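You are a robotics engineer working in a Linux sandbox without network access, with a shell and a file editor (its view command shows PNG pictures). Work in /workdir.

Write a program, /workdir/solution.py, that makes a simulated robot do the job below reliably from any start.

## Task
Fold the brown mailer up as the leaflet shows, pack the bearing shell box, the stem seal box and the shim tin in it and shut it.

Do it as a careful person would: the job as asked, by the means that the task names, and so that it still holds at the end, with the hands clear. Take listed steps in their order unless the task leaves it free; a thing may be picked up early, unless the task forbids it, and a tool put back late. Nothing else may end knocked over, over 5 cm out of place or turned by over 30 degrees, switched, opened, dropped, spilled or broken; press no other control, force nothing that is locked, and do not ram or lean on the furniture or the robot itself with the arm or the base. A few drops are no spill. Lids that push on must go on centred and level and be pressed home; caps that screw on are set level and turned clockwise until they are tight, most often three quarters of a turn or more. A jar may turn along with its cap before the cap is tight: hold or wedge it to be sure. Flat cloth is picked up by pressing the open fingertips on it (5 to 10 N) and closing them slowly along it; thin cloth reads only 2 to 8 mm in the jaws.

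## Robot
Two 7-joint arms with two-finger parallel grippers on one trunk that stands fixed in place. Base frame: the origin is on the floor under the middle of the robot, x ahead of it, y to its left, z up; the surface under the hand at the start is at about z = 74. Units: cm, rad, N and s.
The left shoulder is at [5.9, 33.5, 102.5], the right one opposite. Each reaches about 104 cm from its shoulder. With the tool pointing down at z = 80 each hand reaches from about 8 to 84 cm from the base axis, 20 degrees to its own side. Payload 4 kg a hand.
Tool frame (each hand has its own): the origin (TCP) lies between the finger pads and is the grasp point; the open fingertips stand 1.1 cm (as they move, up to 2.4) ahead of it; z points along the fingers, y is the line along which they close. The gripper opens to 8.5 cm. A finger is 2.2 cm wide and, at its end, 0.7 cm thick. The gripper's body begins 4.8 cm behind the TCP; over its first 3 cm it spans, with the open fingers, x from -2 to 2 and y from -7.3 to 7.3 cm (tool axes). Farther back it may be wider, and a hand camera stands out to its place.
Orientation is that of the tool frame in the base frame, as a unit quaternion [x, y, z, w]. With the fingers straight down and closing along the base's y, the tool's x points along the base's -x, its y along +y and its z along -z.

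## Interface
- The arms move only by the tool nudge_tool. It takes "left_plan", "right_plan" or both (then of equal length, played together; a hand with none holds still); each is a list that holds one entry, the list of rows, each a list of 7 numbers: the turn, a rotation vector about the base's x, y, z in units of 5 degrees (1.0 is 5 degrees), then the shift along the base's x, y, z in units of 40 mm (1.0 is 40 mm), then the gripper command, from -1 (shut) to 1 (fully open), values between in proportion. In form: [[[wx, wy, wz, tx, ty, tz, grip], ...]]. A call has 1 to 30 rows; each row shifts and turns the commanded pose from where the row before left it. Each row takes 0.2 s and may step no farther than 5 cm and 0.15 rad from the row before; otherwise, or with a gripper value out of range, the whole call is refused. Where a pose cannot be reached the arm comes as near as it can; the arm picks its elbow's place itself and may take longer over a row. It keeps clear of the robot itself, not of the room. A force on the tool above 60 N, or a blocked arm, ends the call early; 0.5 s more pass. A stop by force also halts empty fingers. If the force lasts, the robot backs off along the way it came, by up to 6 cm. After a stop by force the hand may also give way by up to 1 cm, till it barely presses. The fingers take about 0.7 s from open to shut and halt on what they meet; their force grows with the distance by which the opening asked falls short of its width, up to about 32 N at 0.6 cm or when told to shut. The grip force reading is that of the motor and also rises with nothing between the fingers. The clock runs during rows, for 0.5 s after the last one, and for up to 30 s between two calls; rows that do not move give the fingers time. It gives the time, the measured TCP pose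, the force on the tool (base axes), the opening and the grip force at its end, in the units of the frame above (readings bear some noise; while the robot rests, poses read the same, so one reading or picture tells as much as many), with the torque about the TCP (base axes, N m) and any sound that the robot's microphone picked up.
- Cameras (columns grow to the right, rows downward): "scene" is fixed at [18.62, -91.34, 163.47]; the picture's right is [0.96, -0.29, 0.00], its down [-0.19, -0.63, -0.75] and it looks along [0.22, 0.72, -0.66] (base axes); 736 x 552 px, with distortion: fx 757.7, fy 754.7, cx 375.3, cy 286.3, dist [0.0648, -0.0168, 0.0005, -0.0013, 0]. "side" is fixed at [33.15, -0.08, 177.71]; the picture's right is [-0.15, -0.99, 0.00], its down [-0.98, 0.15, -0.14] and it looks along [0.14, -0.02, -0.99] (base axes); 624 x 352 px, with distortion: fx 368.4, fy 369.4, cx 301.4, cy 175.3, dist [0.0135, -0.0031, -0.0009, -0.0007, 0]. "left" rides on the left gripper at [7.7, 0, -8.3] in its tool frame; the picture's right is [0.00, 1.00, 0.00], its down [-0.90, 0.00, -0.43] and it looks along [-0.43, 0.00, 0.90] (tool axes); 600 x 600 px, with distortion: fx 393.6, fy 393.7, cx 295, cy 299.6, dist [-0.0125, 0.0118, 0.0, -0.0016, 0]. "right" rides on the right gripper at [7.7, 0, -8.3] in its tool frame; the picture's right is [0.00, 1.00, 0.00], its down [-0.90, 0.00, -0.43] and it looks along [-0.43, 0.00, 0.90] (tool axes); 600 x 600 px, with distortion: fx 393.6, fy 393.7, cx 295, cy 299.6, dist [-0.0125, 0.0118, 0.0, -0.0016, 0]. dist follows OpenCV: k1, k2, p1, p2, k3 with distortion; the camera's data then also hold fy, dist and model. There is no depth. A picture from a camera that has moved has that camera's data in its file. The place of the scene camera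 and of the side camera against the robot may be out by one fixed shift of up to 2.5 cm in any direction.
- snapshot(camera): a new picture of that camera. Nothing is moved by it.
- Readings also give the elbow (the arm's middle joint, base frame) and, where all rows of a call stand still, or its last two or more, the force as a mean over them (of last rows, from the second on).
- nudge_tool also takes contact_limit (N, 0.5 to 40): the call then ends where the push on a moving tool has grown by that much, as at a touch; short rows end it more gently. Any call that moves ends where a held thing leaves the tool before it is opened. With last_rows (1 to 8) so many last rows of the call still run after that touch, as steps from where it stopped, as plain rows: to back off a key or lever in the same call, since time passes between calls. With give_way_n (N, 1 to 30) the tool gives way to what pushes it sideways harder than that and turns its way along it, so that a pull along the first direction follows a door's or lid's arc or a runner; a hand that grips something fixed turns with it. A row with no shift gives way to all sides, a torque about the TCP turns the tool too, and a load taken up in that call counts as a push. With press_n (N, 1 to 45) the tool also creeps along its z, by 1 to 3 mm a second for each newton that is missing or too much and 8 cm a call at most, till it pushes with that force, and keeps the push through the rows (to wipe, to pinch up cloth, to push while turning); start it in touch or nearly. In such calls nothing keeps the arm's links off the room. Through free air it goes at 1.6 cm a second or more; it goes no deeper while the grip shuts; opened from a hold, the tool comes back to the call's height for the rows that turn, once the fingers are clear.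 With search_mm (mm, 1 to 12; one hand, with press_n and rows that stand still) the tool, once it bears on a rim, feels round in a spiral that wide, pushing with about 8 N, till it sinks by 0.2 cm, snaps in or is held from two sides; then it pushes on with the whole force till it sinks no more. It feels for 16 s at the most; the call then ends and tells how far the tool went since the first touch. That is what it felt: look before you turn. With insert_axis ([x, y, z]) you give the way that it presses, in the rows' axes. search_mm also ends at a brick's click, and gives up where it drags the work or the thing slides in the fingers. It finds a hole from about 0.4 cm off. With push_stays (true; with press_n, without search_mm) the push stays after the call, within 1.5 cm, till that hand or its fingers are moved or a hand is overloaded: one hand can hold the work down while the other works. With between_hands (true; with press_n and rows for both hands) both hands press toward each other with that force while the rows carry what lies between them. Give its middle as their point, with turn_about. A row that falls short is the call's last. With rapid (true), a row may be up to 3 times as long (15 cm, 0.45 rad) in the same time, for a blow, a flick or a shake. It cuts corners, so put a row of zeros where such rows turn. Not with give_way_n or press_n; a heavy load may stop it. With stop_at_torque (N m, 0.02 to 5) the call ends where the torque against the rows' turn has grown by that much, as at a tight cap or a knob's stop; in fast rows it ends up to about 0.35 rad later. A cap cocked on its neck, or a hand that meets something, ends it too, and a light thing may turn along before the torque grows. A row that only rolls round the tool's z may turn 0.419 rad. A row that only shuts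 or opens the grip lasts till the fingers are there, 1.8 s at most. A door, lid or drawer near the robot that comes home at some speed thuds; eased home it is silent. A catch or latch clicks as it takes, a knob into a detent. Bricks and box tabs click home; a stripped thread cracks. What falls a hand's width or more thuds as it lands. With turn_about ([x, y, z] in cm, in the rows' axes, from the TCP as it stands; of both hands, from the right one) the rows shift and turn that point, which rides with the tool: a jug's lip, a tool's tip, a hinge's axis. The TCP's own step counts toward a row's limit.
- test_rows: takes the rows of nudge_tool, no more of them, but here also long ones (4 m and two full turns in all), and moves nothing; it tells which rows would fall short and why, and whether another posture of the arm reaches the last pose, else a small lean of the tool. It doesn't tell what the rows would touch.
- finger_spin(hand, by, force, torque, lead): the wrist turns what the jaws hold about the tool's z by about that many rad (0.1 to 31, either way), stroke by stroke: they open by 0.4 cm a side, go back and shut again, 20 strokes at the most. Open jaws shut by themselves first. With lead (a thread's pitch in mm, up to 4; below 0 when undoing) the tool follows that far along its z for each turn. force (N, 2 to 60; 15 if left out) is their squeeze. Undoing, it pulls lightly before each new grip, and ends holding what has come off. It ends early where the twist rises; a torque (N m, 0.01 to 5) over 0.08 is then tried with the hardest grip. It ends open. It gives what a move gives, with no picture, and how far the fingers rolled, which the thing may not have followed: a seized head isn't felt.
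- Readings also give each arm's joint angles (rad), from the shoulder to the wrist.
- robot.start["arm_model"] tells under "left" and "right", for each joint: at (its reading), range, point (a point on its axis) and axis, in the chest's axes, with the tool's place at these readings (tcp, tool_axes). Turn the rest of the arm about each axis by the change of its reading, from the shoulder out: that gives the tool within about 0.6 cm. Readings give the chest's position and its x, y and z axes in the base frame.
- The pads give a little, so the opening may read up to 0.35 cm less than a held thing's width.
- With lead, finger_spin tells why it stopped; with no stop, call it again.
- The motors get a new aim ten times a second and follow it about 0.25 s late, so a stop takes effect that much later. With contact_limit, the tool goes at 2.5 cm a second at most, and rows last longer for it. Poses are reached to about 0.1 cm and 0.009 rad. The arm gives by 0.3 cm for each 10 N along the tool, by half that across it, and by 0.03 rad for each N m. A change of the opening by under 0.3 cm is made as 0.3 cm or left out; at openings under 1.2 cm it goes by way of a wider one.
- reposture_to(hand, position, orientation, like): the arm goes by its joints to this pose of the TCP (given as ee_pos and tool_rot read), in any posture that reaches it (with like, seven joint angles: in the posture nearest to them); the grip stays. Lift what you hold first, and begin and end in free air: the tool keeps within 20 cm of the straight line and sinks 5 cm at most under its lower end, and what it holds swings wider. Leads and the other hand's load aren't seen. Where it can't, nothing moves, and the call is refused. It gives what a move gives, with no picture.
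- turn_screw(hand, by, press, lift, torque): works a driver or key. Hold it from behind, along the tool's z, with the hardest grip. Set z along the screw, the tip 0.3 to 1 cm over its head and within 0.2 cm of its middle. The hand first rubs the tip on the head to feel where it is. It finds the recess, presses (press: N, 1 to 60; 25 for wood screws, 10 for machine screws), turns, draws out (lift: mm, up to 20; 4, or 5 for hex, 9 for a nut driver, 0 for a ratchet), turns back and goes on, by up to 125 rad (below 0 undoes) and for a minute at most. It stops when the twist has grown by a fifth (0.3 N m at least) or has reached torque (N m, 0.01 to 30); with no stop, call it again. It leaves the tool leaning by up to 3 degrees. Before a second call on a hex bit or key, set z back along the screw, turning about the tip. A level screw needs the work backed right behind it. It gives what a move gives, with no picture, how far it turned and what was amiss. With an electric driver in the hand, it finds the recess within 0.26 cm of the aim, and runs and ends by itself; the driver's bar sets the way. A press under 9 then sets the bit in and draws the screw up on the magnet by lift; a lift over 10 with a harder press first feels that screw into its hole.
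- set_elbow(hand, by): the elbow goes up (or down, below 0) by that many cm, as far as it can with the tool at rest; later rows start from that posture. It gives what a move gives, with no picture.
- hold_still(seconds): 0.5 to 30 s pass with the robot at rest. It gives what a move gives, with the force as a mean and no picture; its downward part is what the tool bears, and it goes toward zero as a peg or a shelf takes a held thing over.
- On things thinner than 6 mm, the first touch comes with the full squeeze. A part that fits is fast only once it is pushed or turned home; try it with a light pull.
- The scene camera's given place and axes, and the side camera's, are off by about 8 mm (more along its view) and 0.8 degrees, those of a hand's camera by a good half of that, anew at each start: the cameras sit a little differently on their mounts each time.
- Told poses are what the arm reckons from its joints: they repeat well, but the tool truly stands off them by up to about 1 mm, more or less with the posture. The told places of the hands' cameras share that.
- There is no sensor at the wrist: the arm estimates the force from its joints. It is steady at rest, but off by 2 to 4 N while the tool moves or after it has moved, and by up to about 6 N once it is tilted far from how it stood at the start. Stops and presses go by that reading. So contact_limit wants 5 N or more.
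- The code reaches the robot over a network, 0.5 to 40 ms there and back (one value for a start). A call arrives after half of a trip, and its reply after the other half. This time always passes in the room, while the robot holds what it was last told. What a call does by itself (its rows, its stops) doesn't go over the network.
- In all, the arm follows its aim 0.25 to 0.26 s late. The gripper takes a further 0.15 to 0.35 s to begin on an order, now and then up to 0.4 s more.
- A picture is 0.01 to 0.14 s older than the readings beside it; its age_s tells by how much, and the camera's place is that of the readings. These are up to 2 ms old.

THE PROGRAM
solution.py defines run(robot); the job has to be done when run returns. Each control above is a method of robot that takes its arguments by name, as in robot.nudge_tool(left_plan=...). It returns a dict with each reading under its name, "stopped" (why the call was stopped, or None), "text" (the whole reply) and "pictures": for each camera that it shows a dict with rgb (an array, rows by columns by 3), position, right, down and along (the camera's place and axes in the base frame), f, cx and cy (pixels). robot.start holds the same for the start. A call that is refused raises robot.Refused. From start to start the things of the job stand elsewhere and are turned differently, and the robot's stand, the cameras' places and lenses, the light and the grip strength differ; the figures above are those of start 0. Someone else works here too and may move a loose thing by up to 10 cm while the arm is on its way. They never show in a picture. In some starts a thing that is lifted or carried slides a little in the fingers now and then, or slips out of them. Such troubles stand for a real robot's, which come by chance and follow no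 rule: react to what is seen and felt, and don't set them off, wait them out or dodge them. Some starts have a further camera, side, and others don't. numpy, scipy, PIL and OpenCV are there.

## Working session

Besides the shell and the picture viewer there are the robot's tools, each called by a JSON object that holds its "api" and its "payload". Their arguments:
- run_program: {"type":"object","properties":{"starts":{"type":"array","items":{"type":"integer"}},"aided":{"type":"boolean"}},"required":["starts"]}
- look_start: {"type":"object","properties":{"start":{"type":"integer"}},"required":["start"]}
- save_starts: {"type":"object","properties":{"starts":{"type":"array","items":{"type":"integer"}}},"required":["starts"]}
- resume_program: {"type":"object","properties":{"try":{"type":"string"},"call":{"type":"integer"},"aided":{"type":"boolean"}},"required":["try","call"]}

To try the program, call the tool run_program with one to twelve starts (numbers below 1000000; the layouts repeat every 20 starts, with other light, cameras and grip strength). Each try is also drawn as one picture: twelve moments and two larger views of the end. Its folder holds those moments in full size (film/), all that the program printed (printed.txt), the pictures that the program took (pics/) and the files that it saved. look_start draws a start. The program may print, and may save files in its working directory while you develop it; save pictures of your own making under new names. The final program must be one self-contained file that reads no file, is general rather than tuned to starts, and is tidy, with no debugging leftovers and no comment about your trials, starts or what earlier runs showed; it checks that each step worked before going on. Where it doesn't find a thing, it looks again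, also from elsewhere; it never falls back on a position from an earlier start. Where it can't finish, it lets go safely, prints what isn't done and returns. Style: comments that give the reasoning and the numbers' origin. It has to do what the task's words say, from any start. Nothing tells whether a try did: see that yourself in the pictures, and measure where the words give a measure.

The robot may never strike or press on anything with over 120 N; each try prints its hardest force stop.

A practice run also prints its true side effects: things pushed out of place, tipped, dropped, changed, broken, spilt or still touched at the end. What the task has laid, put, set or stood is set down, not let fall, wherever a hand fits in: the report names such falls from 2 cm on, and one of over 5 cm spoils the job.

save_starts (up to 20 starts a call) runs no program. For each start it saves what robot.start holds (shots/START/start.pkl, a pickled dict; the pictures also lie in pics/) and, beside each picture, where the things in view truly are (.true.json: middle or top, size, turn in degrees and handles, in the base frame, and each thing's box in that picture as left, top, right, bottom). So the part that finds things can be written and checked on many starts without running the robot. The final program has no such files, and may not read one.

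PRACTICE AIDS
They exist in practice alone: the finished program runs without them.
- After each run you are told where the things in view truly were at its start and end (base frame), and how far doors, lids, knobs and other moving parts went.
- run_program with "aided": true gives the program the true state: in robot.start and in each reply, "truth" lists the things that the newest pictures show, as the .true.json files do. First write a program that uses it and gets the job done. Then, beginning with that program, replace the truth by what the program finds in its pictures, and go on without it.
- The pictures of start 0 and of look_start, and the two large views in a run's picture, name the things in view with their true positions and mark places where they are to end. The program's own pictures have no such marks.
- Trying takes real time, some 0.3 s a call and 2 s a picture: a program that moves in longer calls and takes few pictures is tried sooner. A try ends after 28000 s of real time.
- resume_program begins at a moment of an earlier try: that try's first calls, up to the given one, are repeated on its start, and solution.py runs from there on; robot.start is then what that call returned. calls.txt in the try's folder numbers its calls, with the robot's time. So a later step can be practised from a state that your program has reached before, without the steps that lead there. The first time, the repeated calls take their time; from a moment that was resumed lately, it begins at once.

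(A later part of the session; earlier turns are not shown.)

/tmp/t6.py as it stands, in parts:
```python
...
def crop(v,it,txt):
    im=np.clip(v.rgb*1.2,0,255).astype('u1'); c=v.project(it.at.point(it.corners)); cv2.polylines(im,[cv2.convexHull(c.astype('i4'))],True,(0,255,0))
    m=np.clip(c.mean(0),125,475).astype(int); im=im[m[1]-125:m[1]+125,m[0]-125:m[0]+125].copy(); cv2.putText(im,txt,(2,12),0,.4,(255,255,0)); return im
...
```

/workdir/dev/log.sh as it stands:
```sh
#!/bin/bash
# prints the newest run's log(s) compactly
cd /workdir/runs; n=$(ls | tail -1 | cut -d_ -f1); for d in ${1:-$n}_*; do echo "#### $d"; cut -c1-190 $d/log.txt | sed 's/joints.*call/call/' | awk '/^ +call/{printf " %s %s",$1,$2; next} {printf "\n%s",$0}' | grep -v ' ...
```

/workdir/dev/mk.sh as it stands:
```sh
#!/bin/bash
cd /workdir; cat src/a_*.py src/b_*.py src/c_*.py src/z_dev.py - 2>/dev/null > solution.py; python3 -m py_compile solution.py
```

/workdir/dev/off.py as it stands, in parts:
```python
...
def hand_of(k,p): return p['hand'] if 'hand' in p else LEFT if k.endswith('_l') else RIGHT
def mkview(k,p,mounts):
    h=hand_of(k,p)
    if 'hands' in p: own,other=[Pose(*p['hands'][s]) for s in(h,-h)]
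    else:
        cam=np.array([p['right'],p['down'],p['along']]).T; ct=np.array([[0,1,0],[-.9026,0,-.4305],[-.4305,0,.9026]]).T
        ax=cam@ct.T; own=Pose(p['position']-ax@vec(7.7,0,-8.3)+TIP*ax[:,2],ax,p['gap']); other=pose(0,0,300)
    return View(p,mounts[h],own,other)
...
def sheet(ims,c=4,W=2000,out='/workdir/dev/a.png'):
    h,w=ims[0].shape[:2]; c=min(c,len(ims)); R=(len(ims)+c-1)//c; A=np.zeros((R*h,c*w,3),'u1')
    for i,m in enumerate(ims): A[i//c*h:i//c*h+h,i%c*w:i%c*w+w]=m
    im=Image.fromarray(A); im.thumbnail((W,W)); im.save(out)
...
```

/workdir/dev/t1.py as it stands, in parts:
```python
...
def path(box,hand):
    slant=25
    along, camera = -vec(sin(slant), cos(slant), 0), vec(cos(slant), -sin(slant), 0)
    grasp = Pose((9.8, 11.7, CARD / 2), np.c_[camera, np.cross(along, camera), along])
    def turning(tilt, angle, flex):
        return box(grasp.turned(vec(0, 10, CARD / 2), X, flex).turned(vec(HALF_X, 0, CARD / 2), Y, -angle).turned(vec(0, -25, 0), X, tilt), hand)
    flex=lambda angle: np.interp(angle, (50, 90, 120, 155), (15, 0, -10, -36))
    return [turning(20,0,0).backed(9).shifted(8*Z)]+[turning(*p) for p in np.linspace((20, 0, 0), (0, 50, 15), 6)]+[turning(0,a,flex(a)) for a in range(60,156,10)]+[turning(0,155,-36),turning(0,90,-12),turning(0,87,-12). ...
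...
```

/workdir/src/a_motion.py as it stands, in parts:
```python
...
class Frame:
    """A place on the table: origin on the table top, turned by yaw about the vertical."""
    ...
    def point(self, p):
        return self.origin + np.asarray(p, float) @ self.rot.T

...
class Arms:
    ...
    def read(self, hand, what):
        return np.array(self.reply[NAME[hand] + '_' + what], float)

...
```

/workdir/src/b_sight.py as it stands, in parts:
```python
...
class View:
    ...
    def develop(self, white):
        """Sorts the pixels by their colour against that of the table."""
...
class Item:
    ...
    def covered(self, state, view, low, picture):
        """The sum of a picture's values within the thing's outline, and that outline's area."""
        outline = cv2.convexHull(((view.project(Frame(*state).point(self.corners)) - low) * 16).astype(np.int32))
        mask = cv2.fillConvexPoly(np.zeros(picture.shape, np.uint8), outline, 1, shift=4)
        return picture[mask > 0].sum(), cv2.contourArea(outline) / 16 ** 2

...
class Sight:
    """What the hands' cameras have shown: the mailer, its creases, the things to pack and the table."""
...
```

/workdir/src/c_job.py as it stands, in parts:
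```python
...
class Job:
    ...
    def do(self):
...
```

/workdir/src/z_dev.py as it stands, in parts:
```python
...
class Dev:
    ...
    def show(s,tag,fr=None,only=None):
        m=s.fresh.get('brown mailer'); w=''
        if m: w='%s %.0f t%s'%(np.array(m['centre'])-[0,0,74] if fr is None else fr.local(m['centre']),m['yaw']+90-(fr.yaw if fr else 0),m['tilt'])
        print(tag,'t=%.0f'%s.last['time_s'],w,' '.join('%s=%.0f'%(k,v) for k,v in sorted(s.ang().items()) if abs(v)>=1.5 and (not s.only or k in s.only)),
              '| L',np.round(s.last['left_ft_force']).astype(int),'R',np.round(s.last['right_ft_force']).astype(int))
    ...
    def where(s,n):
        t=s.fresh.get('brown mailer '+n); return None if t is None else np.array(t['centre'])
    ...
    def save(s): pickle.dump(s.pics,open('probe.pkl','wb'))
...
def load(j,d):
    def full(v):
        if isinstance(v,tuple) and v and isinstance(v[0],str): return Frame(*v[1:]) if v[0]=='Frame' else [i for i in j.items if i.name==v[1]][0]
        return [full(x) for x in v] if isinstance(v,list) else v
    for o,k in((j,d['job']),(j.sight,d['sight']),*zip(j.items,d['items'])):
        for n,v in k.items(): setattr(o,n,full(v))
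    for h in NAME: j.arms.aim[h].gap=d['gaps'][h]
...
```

```bash
cd /workdir; cat runs/077_start100/log.txt; dev/mk.sh <<'E'
def test(j):
    j.do(); D.show('END')
E
```

```text
== 000_survey_l c14 t14 [ 40.7   1.9 -14.5] err[-0.1  0.   0.2] q0.89 
   edge 30.0 yellow [ 65.1 -21.5  -5. ] blue [ 51.6  41.6 -16.8] red [ 54.3 -35.6  -4.3]
plan (array([ 40.74,   1.92, -14.53]), array([ 40.74,   1.92, -14.53]), array([40.74,  1.92, -4.  ])) [45.    1.92 74.  ] 1 10.5284272626551
-- surveyed c14
```

{"api": "run_program", "payload": {"starts": [100], "aided": true}}

```text
start 100: the program ran to its end; ended at 675 s after 339 calls; force stops 1, the hardest at 81 N; side effects: shell box was dropped, not set down; bearing shell box was let fall 5 cm into its place; picture: runs/078_start100/film.png
truly, at the start (base frame, cm): brown mailer middle [40.8, 1.9, 74.1], turned -105.0 degrees; bearing shell box middle [54.2, -35.5, 74.8], turned 176.0 degrees; brown mailer inside top [41.2, 1.8, 74.3], turned -105.0 degrees; stem seal box middle [51.6, 41.5, 74.8], turned 164.0 degrees; shim tin middle [65.1, -21.5, 74.8], turned -136.0 degrees; brown mailer right lid wing middle [56.3, -14.3, 74.1], turned to 0.0 degrees (shut 90.0, open 0.0); brown mailer right back ear middle [46.7, -12.8, 74.1], turned to 0.0 degrees (shut 90.0, open 0.0); brown mailer left outer wall middle [44.3, 15.3, 74.1], turned to 0.0 degrees (shut 90.0, open 0.0); brown mailer left wall top middle [45.2, 18.9, 74.1], turned to 0.0 degrees (shut 90.0, open 0.0); brown mailer left inner wall middle [46.1, 22.5, 74.1], turned to 0.0 degrees (shut 90.0, open 0.0); brown mailer left front ear middle [34.8, 16.6, 74.1], turned to -0.0 degrees (shut 90.0, open 0.0); brown mailer right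 wall top middle [36.4, -15.1, 74.1], turned to 0.0 degrees (shut 90.0, open 0.0); brown mailer right outer wall middle [37.3, -11.4, 74.1], turned to 0.0 degrees (shut 90.0, open 0.0); brown mailer right inner wall middle [35.4, -18.7, 74.1], turned to 0.0 degrees (shut 90.0, open 0.0); brown mailer left back ear middle [53.2, 11.9, 74.1], turned to 0.0 degrees (shut 90.0, open 0.0); brown mailer lid middle [59.2, -2.9, 74.1], turned to -0.0 degrees (shut 90.0, open 0.0)
truly, at the end (base frame, cm): brown mailer middle [44.3, 1.9, 74.1], turned -90.0 degrees; bearing shell box middle [42.9, 2.1, 75.1], turned 180.0 degrees; brown mailer inside top [44.7, 1.9, 74.3], turned -90.0 degrees; stem seal box middle [45.9, 7.5, 75.1], turned -1.0 degrees; shim tin middle [46.9, -3.7, 75.1], turned -124.0 degrees; brown mailer right wall top middle [44.3, -8.2, 81.1], turned to 88.7 degrees (shut 90.0, open 0.0); brown mailer left wall top middle [44.4, 11.9, 81.1], turned to 85.1 degrees (shut 90.0, open 0.0); brown mailer right front ear middle [40.8, -8.1, 77.5], turned to 89.5 degrees (shut 90.0, open 0.0); brown mailer right lid wing middle [44.2, -7.4, 78.5], turned to 89.1 degrees (shut 90.0, open 0.0); brown mailer left front ear middle [41.0, 11.9, 77.5], turned to 89.5 degrees (shut 90.0, open 0.0); brown mailer left lid wing middle [44.4, 11.1, 78.5], turned to 89.1 degrees (shut 90.0, open 0.0); brown mailer right outer wall middle [44.3, -8.5, 77.6], turned to 89.6 degrees (shut 90.0, open 0.0); brown mailer left outer wall middle [44.4, 12.2, 77.6], turned to 89.6 degrees (shut 90.0, open 0.0); brown mailer right inner wall middle [44.3, -7.8, 77.7], turned to 90.7 degrees (shut 90.0, open 0.0); brown mailer left inner wall middle [44.4, 11.5, 77.7], turned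 to 94.2 degrees (shut 90.0, open 0.0); brown mailer right back ear middle [47.6, -8.2, 77.4], turned to 89.6 degrees (shut 90.0, open 0.0)
truly, parts that move: brown mailer right lid wing turns from 90 (shut) to 0 (open) degrees: 0 at the start, 0 to 159.7 on the way, 89.1 at the end; brown mailer right back ear turns from 90 (shut) to 0 (open) degrees: 0 at the start, -17.9 to 150.1 on the way, 89.6 at the end; brown mailer left outer wall turns from 90 (shut) to 0 (open) degrees: 0 at the start, 0 to 90.4 on the way, 89.6 at the end; brown mailer left wall top turns from 90 (shut) to 0 (open) degrees: 0 at the start, 0 to 86.4 on the way, 85.1 at the end; brown mailer left inner wall turns from 90 (shut) to 0 (open) degrees: 0 at the start, 0 to 109.6 on the way, 94.2 at the end; brown mailer left front ear turns from 90 (shut) to 0 (open) degrees: -0 at the start, -13.3 to 156.4 on the way, 89.5 at the end; brown mailer right wall top turns from 90 (shut) to 0 (open) degrees: 0 at the start, 0 to 99.5 on the way, 88.7 at the end; brown mailer right outer wall turns from 90 (shut) to 0 (open) degrees: 0 at the start, 0 to 90.4 on the way, 89.6 at the end
END t=675 [44.3  1.9  0.1] 0 t0 B=91 F=89 lfe=90 li=94 lo=90 lt=85 lw=89 rbe=90 rfe=90 ri=91 ro=90 rt=89 rw=89 | L [ 0  2 -1] R [0 1 0]
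```

```bash
cd /workdir; dev/log.sh 078 | cut -c1-170
```

```text
#### 078_start100
== 000_survey_l c14 t15 [ 40.8   1.9 -14.4] err[-0.   0.   0.3] q0.89 
   edge 30.0 yellow [ 65.2 -21.4   0. ] blue [ 51.5  41.5 -15.6] red [ 54.4 -35.6  -4.4]
plan (array([ 40.76,   1.94, -14.44]), array([ 40.76,   1.94, -14.44]), array([40.76,  1.94, -4.  ])) [45.    1.94 74.  ] 1 10.43988923615072
-- making room c14
park shim tin [ 65.19 -21.44  74.  ] -> 65.0 -25.0 1.5917604326130204
   008_spot_r yellow [ 65.2 -21.5   0. ] err[0.1 0.  0. ] z-0.0 t0
   009_spot_r yellow [ 65.1 -21.4  20. ] err[0.  0.1 0. ] z-0.0 t0
  picked shim tin 5.29
  set False [ 0.   0.  -0.1] 5.29
   010_spot_r yellow [ 65.1 -25.  -10. ] err[0.1 0.  0. ] z-0.0 t0
-- making room c28
-- making room c28
-- the front wall c28
== 011_press_floor_r c32 t41 [ 40.8   1.9 -14.5] err[-0.   0.   0.2] q0.86 
held t=63 [ 0.18 -0.09  0.1 ] -0 t0 F=141 lfe=-13 rfe=-13 | L [-1  4 25] R [-5  0  7]
== 012_front_wall_l c43 t74 [ 40.8   2.  -14.5] err[-0.1  0.1  0.3] q0.95 F=83/82
-- the back wall c43
== 014_take_front_l c50 t86 [40.5  2.  -4. ] err[0.  0.1 0. ] q0.96 
held t=121 [-0.78  0.15  0.5 ] -2 t2 B=150 F=82 lbe=-35 lo=2 | L [ 3  2 26] R [0 0 0]
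== 015_back_wall_l c65 t133 [ 39.1   3.2 -11. ] err[-0.   0.1  0. ] q0.89 F=83/82 B=86/87 lbe=-11/-10 rbe=0/-18
-- squaring the mailer up c65
== 017_take_front_l c72 t146 [44.9  2.  -0.2] err[0.1 0.1 0.1] q0.91 rbe=-0/-18
== 018_square_up_l c77 t153 [44.8  2.  -0.2] err[0.  0.1 0.1] q0.93 F=82/82
-- left ears c77
== 020_take_front_l c83 t163 [44.7  2.  -0.3] err[ 0.   0.1 -0. ] q0.91 rbe=-0/-18
deep t=176 [-0.01 -0.18  0.2 ] -1 t0 B=77 F=86 lbe=143 | L [-1  4 -1] R [0 0 0]
deep t=192 [-0.11 -0.08  0.1 ] 0 t0 B=77 F=86 lbe=82 lfe=156 | L [2 4 1] R [-2 -1  3]
== 021_ears_l c98 t204 [44.8  2.  -0.1] err[ 0.1  0.1 -0.1] q0.87 F=82/82 B=77/77 lfe=83/91 lbe=82/82 rbe=-0/-18
-- right ears c99
== 023_take_front_r c105 t216 [44.4  2.1 -0. ] err[ 0.1  0.2 -0. ] q0.92 
deep t=229 [-0.43 -0.05  0.2 ] 0 t0 B=73 F=86 lbe=82 lfe=91 rbe=148 | L [ 0  2 -1] R [ 0  0 -1]
deep t=244 [-0.43 -0.05  0.2 ] 0 t0 B=75 F=86 lbe=82 lfe=91 rbe=86 rfe=150 | L [-1  2  1] R [1 0 0]
== 024_ears_l c120 t256 [44.5  2.1 -0.1] err[ 0.1  0.1 -0.1] q0.91 F=83/83 B=75/76 rfe=86/87 rbe=86/86
-- raising the left wall c121
== 026_take_front_l c127 t268 [44.4  2.1 -0.1] err[-0.   0.1 -0.1] q0.95 
== 027_raise_side_l c138 t293 [44.4  2.1 -0.2] err[-0.   0.1 -0.2] q0.93 F=83/83 lo=45/46 lt=6/1
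-- raising the right wall c138
== 029_take_front_r c144 t303 [44.1  2.   0.1] err[0.1 0.1 0.1] q0.91 
== 030_raise_side_l c155 t328 [44.   2.1 -0.3] err[-0.   0.1 -0. ] q0.92 F=83/83 ro=45/46 rt=4/1
-- rolling the left wall c155
== 032_take_front_l c162 t339 [44.8  1.8 -0.4] err[-0.  -0.  -0.4] q0.96 
hold t=356 [-0.2  -0.09  0.1 ] 0 t0 B=84 F=88 lfe=90 rbe=86 rfe=87 ro=46 | L [ 1  4 -2] R [-1  2  2]
158 t=370 [-0.2   0.01  0.1 ] 0 t0 B=83 F=88 lbe=90 lfe=90 li=80 lo=89 lt=83 rbe=86 rfe=87 ro=46 | L [0 1 7] R [0 0 0]
0.93 t=373 [-0.3   0.01  0.2 ] 0 t0 B=84 F=88 lbe=90 lfe=90 li=110 lo=90 lt=70 rbe=86 rfe=87 ro=46 | L [ 1 -5  8] R [-2  2  0]
  note: heard: click, click
palm 1.44 1.2 [1.1  9.89 1.04] t=376 [-0.3   0.01  0.2 ] 0 t0 B=84 F=88 lbe=90 lfe=90 li=96 lo=90 lt=84 rbe=86 rfe=87 ro=46 | L [-3 -2 23] R [ 0  2 -1]
== 033_roll_side_l c183 t390 [44.8  1.9 -0.1] err[ 0.   0.1 -0.1] q0.97 
-- rolling the right wall c183
== 035_take_front_r c189 t400 [44.4  2.  -0.1] err[ 0.1  0.2 -0.1] q0.93 
hold t=400 [-0.52 -0.25  0.2 ] 0 t1 B=88 F=89 lbe=90 lfe=90 li=93 lo=90 lt=86 rbe=86 rfe=87 | L [1 0 0] R [0 2 0]
158 t=415 [-0.52 -0.25  0.1 ] 0 t0 B=88 F=88 lfe=90 li=93 lo=90 lt=86 rbe=90 rfe=90 ri=56 ro=90 rt=100 | L [0 1 0] R [1 0 6]
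0.93 t=417 [-0.52 -0.15  0.2 ] 0 t0 B=88 F=88 lbe=90 lfe=90 li=93 lo=90 lt=86 rbe=90 rfe=90 ri=109 ro=90 rt=71 | L [1 2 0] R [-1  0  8]
  note: heard: click, click
palm 1.48 0.2 [ 1.27 -9.94  1.13] t=424 [-0.52 -0.25  0.2 ] 0 t0 B=89 F=88 lbe=90 lfe=90 li=93 lo=90 lt=86 rbe=90 rfe=90 ri=90 ro=90 rt=89 | L [ 2 -1  0] R [-4 -1 22]
== 036_roll_side_l c211 t437 [44.4  1.9 -0.1] err[ 0.1  0.1 -0.1] q0.98 
-- packing the shim tin c211
   038_spot_r yellow [ 65.1 -25.1   0. ] err[ 0.1 -0.1  0. ] z-0.0 t0
   039_spot_r yellow [ 65.2 -25.   15. ] err[0.2 0.  0. ] z-0.0 t0
  picked shim tin 5.29
== 040_pack_l c221 t450 [44.3  1.9  0.1] err[-0.   0.1  0.1] q1.00 
   041_held_r yellow [ 41.9 -16.9   0. ] err[-0.2  0.2  0. ] z2.9 t0
  slid -0.44
  set False [ 0.   0.  -0.1] 5.29
   042_spot_r yellow [47.  -3.6 15. ] err[0.1 0.1 0. ] z0.3 t0
== 043_pack_l c233 t465 [44.4  1.8 -0.1] err[ 0.1  0.1 -0.1] q0.99 
  in box shim tin [ 2.64 -5.45] 15.140780679062688
-- packing the stem seal box c233
   045_spot_l blue [ 51.5  41.3 -16.2] err[-0.1 -0.2 -0.2] z-0.1 t0
   046_spot_l blue [ 51.5  41.2 -16.2] err[-0.1 -0.2 -0.2] z-0.1 t0
  picked stem seal box 5.0
== 047_pack_r c244 t486 [44.4  1.9 -0.2] err[ 0.1  0.2 -0.2] q1.00 
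   048_held_l blue None 
  slid 0.00
  set True [-0.4   0.36 -0.33] 5.0
   049_spot_l blue [45.9  7.4  0. ] err[0.1 0.1 0. ] z0.2 t0
== 050_pack_l c256 t501 [44.3  1.9 -0.2] err[-0.   0.2 -0.2] q0.85 
  in box stem seal box [1.56 5.51] 0.2312416651128683
-- packing the bearing shell box c256
   052_spot_r red [ 54.4 -35.6  -3.7] err[ 0.2 -0.1  0.3] z-0.1 t0
   053_spot_r red [ 54.4 -35.6  -3.7] err[ 0.2 -0.1  0.3] z-0.1 t0
  picked bearing shell box 4.59
== 054_pack_l c266 t514 [44.3  1.9  0.2] err[-0.   0.2  0.2] q1.00 
   055_held_r red [ 47.  -18.2  90.7] err[  4.9  -1.1 -88.3] z2.9 t0
  slid 4.75
  note: stopped in row 3 (right hand): the force on the tool passed its limit at 81 N (the readings are from after the stop); the commanded pose is now the measured one
packing the bearing shell box: a move was stopped: stopped in row 3 (right hand): the force on the tool passed its limit at 81 N (the readings are from after the stop); t
== 056_back_off_l c275 t525 [44.3  1.9 -0. ] err[ 0.   0.1 -0. ] q0.97 
   058_find_l red [44.1  2.2  3.7] err[1.3 0.2 3.7] z0.2 t0
-- left wing c279
== 060_take_front_l c285 t537 [44.2  1.9  0.4] err[0.  0.2 0.4] q1.00 
deep t=579 [-0.14 -0.08  0.2 ] 0 t0 B=91 F=89 T=65 lbe=90 li=94 lt=86 lw=169 rfe=90 ri=90 ro=90 rt=89 | L [2 5 0] R [-3 -1  1]
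== 061_lid_flaps_l c305 t596 [44.3  1.9 -0.3] err[ 0.   0.1 -0.3] q0.95 T=64/65 lw=87/87
-- right wing c305
== 063_take_front_r c311 t606 [44.4  2.  -0.4] err[ 0.1  0.2 -0.4] q1.00 
deep t=620 [-0.12 -0.07  0.2 ] 0 t0 B=91 F=89 T=65 lfe=90 li=94 lo=90 lt=85 rbe=90 ri=91 rt=89 rw=160 | L [-1  2  2] R [0 0 0]
== 064_lid_flaps_l c323 t638 [44.3  1.9 -0.5] err[ 0.1  0.1 -0.2] q0.99 T=65/65 rw=90/89
-- shutting the lid c323
caught t=651 [-0.12 -0.14  0.1 ] 0 t0 B=91 F=89 Lid=7 T=86 lw=87 rbe=90 rfe=90 ri=91 ro=90 rt=89 rw=89 | L [2 1 2] R [ 0  2 -1]
35 g5.48/5.37 t=654 [-0.12 -0.14  0.1 ] 0 t0 B=91 F=89 Lid=31 T=90 lt=85 lw=87 rbe=90 rfe=90 ri=91 ro=90 rt=89 rw=89 | L [2 0 2] R [ 0  1 -1]
51 g5.22/5.29 t=656 [-0.12 -0.14  0.1 ] 0 t0 B=91 F=89 Lid=48 T=106 lt=85 lw=88 rbe=90 ri=91 ro=90 rt=89 rw=89 | L [-1  0  3] R [ 0  1 -1]
64 g5.03/4.91 t=658 [ 0.08 -0.13  0.1 ] 0 t0 B=91 F=89 Lid=60 T=109 lt=85 lw=89 rbe=90 ri=91 ro=90 rt=89 rw=89 | L [ 1 -1  4] R [ 0  1 -1]
75 g5.55/4.62 t=659 [ 0.08 -0.03  0.1 ] -1 t0 B=91 F=89 Lid=71 T=103 lt=85 lw=89 rbe=90 ri=91 ro=90 rt=89 rw=89 | L [0 1 0] R [-1  1 -1]
held t=670 [-0.02 -0.04  0.1 ] 0 t0 B=91 F=89 Lid=89 T=91 lfe=90 rbe=90 rfe=90 ri=91 ro=90 rt=89 rw=89 | L [1 2 4] R [-1  1 -1]
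== 066_shut_lid_l c339 t675 [44.4  2.  -0.6] err[ 0.1  0.1 -0.3] q0.98 Lid=89 T=90
END t=675 [44.3  1.9  0.1] 0 t0 B=91 F=89 lfe=90 li=94 lo=90 lt=85 lw=89 rbe=90 rfe=90 ri=91 ro=90 rt=89 rw=89 | L [ 0  2 -1] R [0 1 0]
```

View /workdir/runs/078_start100/film.png

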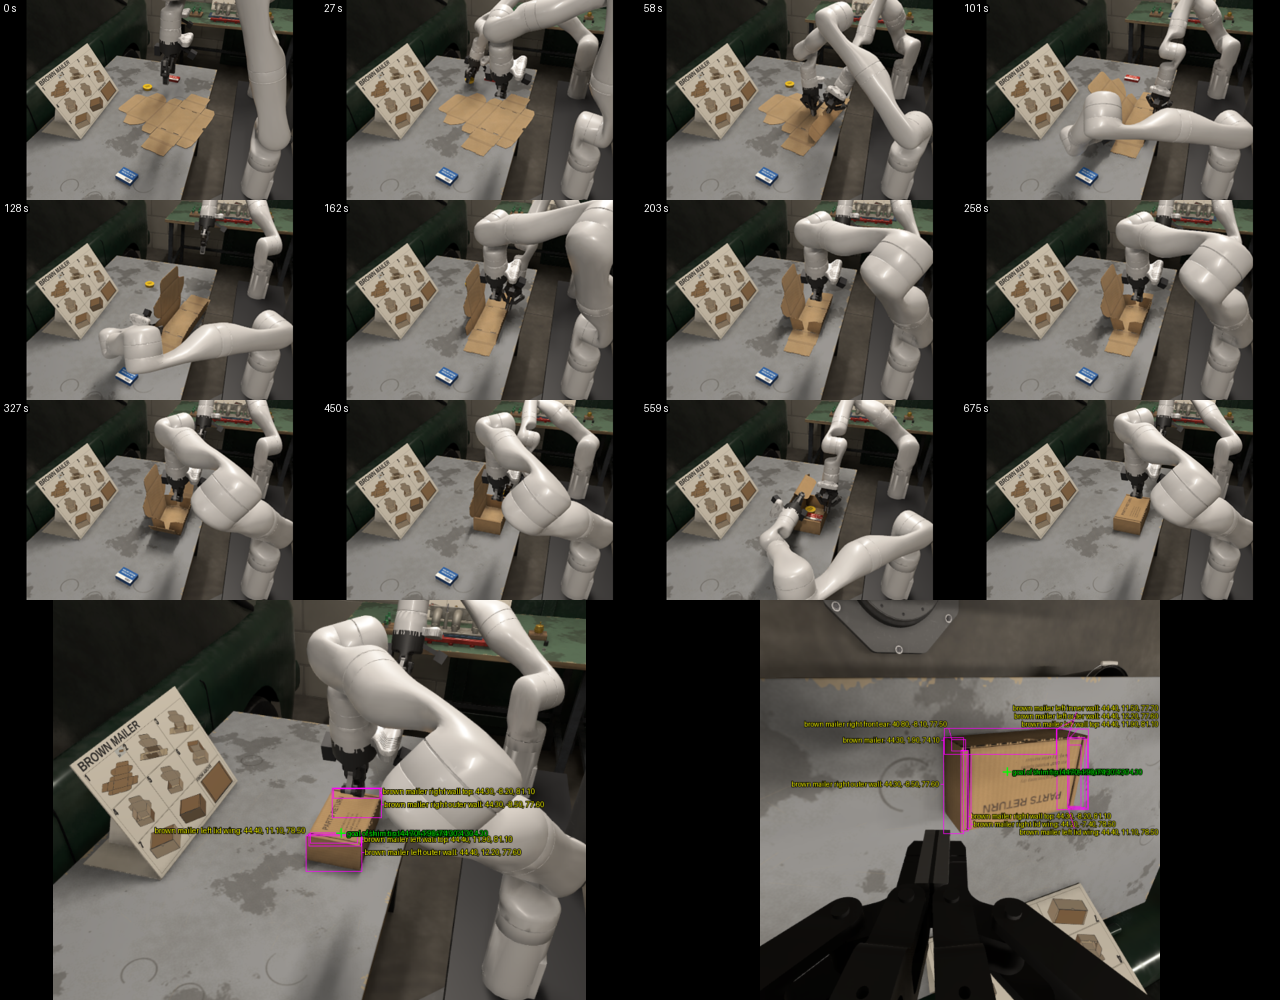

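```bash
cd /workdir; cat > /tmp/h.py <<'E'
import sys; sys.path.insert(0,'dev')
exec(open('dev/off.py').read())
d=pickle.load(open(sys.argv[1]+'/probe.pkl','rb'))
ims=[]
for k,p in d.items():
    if 'held' in k or k[:3] in sys.argv[2:]:
        ims.append(p['rgb'])
sheet(ims,3,1500)
E
python3 /tmp/h.py runs/078_start100 058 039 053
```

```text
(no output)
```

View /workdir/dev/a.png

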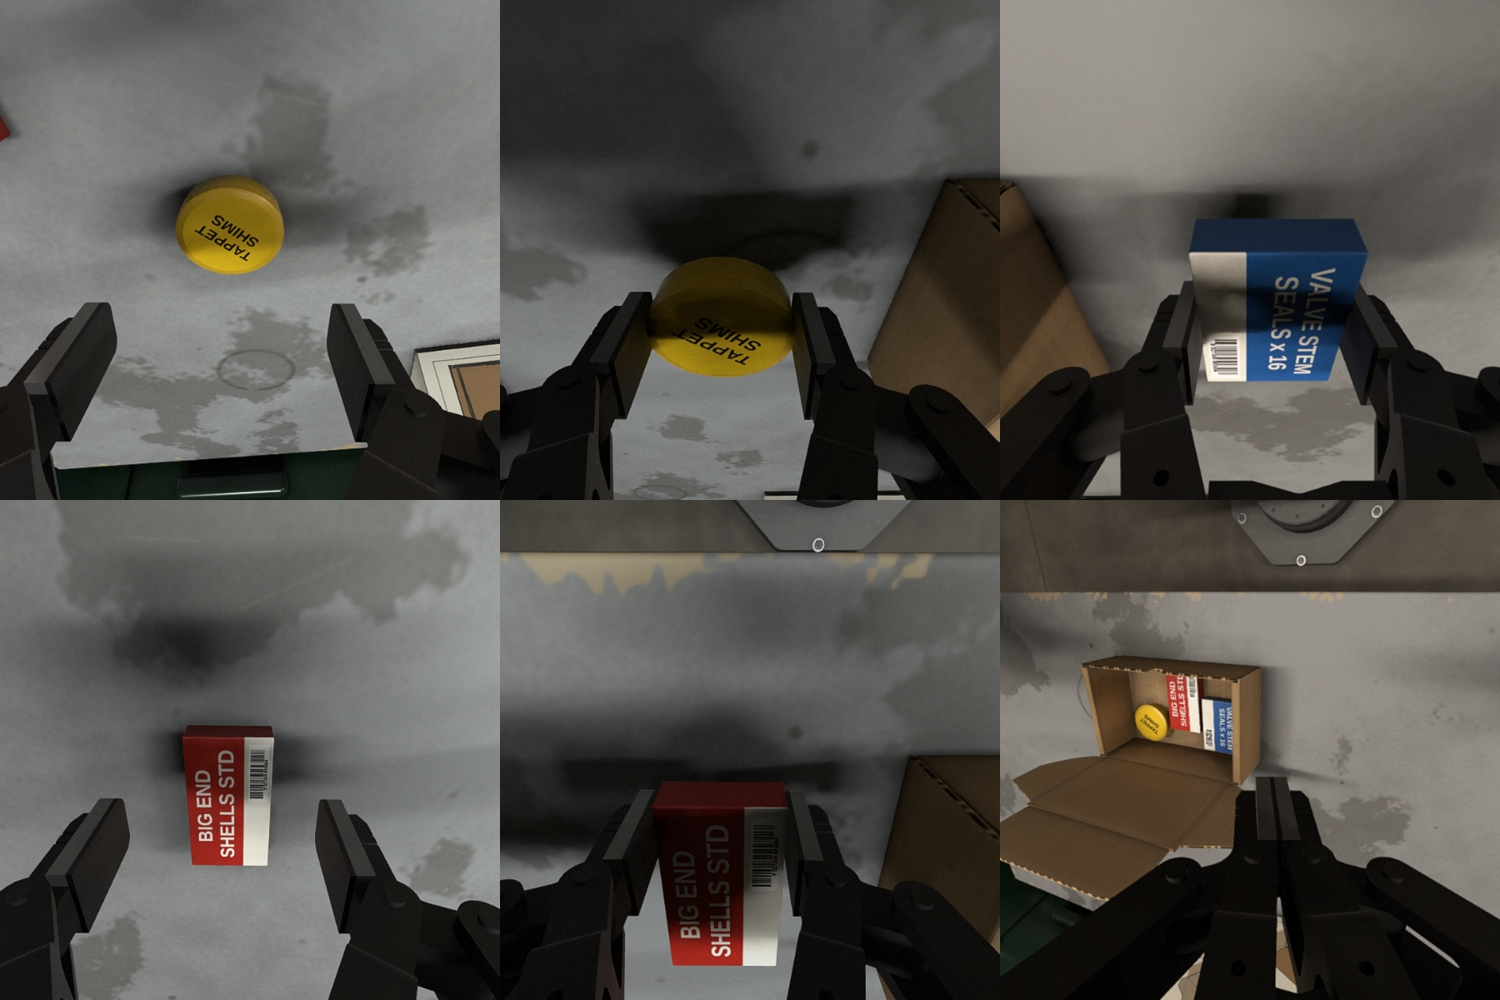

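```bash
cd /workdir; grep -h "set True\|set False" runs/07[1-4]*/log.txt | sort | uniq -c | sort -rn | head -30
cat > /tmp/h2.py <<'E'
import sys; sys.path.insert(0,'dev')
exec(open('dev/off.py').read())
for run in sys.argv[1:]:
  d=pickle.load(open(run+'/probe.pkl','rb'))
  S=Sight(None,None)
  for k,p in d.items():
    if 'held' in k:
        h=hand_of(k,p); v=mkview(k,p,p['mounts']).develop(p['whites'][h]); item=[i for i in S.items if i.name==p['item']][0]
        t=p['truth'][item.name]; yaw=0
        ex=Frame(*t['centre'][:2],yaw,t['centre'][2]-item.size[2]/2)
        paint=v.paints[item.paint]; votes=np.where(v.hidden,0,paint-.25)
        ss=np.arange(-3,3.01,.1)
        sc=np.array([item.covered((*ex.point((s,0,0))[:2],ex.yaw,ex.origin[2]),v,0,votes)[0] for s in ss])
        print(k,item.paint,'%.1f'%ss[sc.argmax()],np.divide(*item.covered((*ex.origin[:2],0,ex.origin[2]),v,0,paint)),(sc[20:41:2]/sc.max()).round(2))
E
python3 /tmp/h2.py runs/078_start100
```

```text
      8   set False [ 0.   0.  -0.1] 4.6
      4   set False [ 0.   0.  -0.1] 5.32
      3   set False [ 0.   0.  -0.1] 5.0
      2   set False [ 0.   0.  -0.1] 5.28
      2   set False [ 0.   0.  -0.1] 4.58
      1   set True [-0.25  0.03 -0.  ] 5.24
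      1   set True [-0.21 -0.01 -0.64] 5.0
      1   set True [-0.1  -0.17 -0.36] 5.32
      1   set True [-0.06 -0.15  0.37] 4.99
      1   set True [-0.05 -0.21 -0.43] 5.28
      1   set True [-0.02  0.19 -0.61] 5.02
      1   set True [ 0.24  0.31 -0.17] 4.6
      1   set False [ 0.   0.  -0.1] 7.0
      1   set False [ 0.   0.  -0.1] 5.33
      1   set False [ 0.   0.  -0.1] 5.24
      1   set False [ 0.   0.  -0.1] 5.02
      1   set False [ 0.   0.  -0.1] 4.99
041_held_r yellow -0.3 0.91499925 [0.89 0.93 0.97 1.   1.   0.99 0.98 0.93 0.87 0.81 0.76]
048_held_l blue -0.1 0.57001376 [0.84 0.88 0.92 0.96 0.99 0.97 0.89 0.8  0.73 0.65 0.57]
055_held_r red 0.1 0.36697376 [0.78 0.83 0.88 0.93 0.96 0.98 0.98 0.88 0.77 0.66 0.56]
```

```bash
cd /workdir; ls dev/*.png | head -20; ls runs/078_start100/film | head -30
```

```text
dev/a.png
dev/b.png
dev/scenes0.png
dev/scenes1.png
00_0s.png
01_27s.png
02_58s.png
03_101s.png
04_128s.png
05_162s.png
06_203s.png
07_258s.png
08_327s.png
09_450s.png
10_559s.png
11_675s.png
```

```bash
cd /workdir; python3 - <<'E'
from PIL import Image
im=Image.open('runs/078_start100/film/00_0s.png'); print(im.size)
w,h=im.size
im.crop((0,int(h*.18),int(w*.38),int(h*.72))).resize((1000,1066),Image.LANCZOS).save('dev/a.png')
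E
ls *.md notes* 2>/dev/null; ls dev
```

```text
(640, 400)
a.png
b.png
b_sight_stub.py
c_job_v1.py
c_job_v2.py
c_job_v3.py
c_job_v4.py
c_job_v5.py
c_job_v6.py
common.py
dry.py
edge.py
grip.py
kin.py
lay.py
lib0.py
lib1.py
log.sh
mk.sh
off.py
ortho.py
scenes0.png
scenes1.png
sh2.py
sheet.py
st.py
summ.py
t1.py
top.py
top2.py
```

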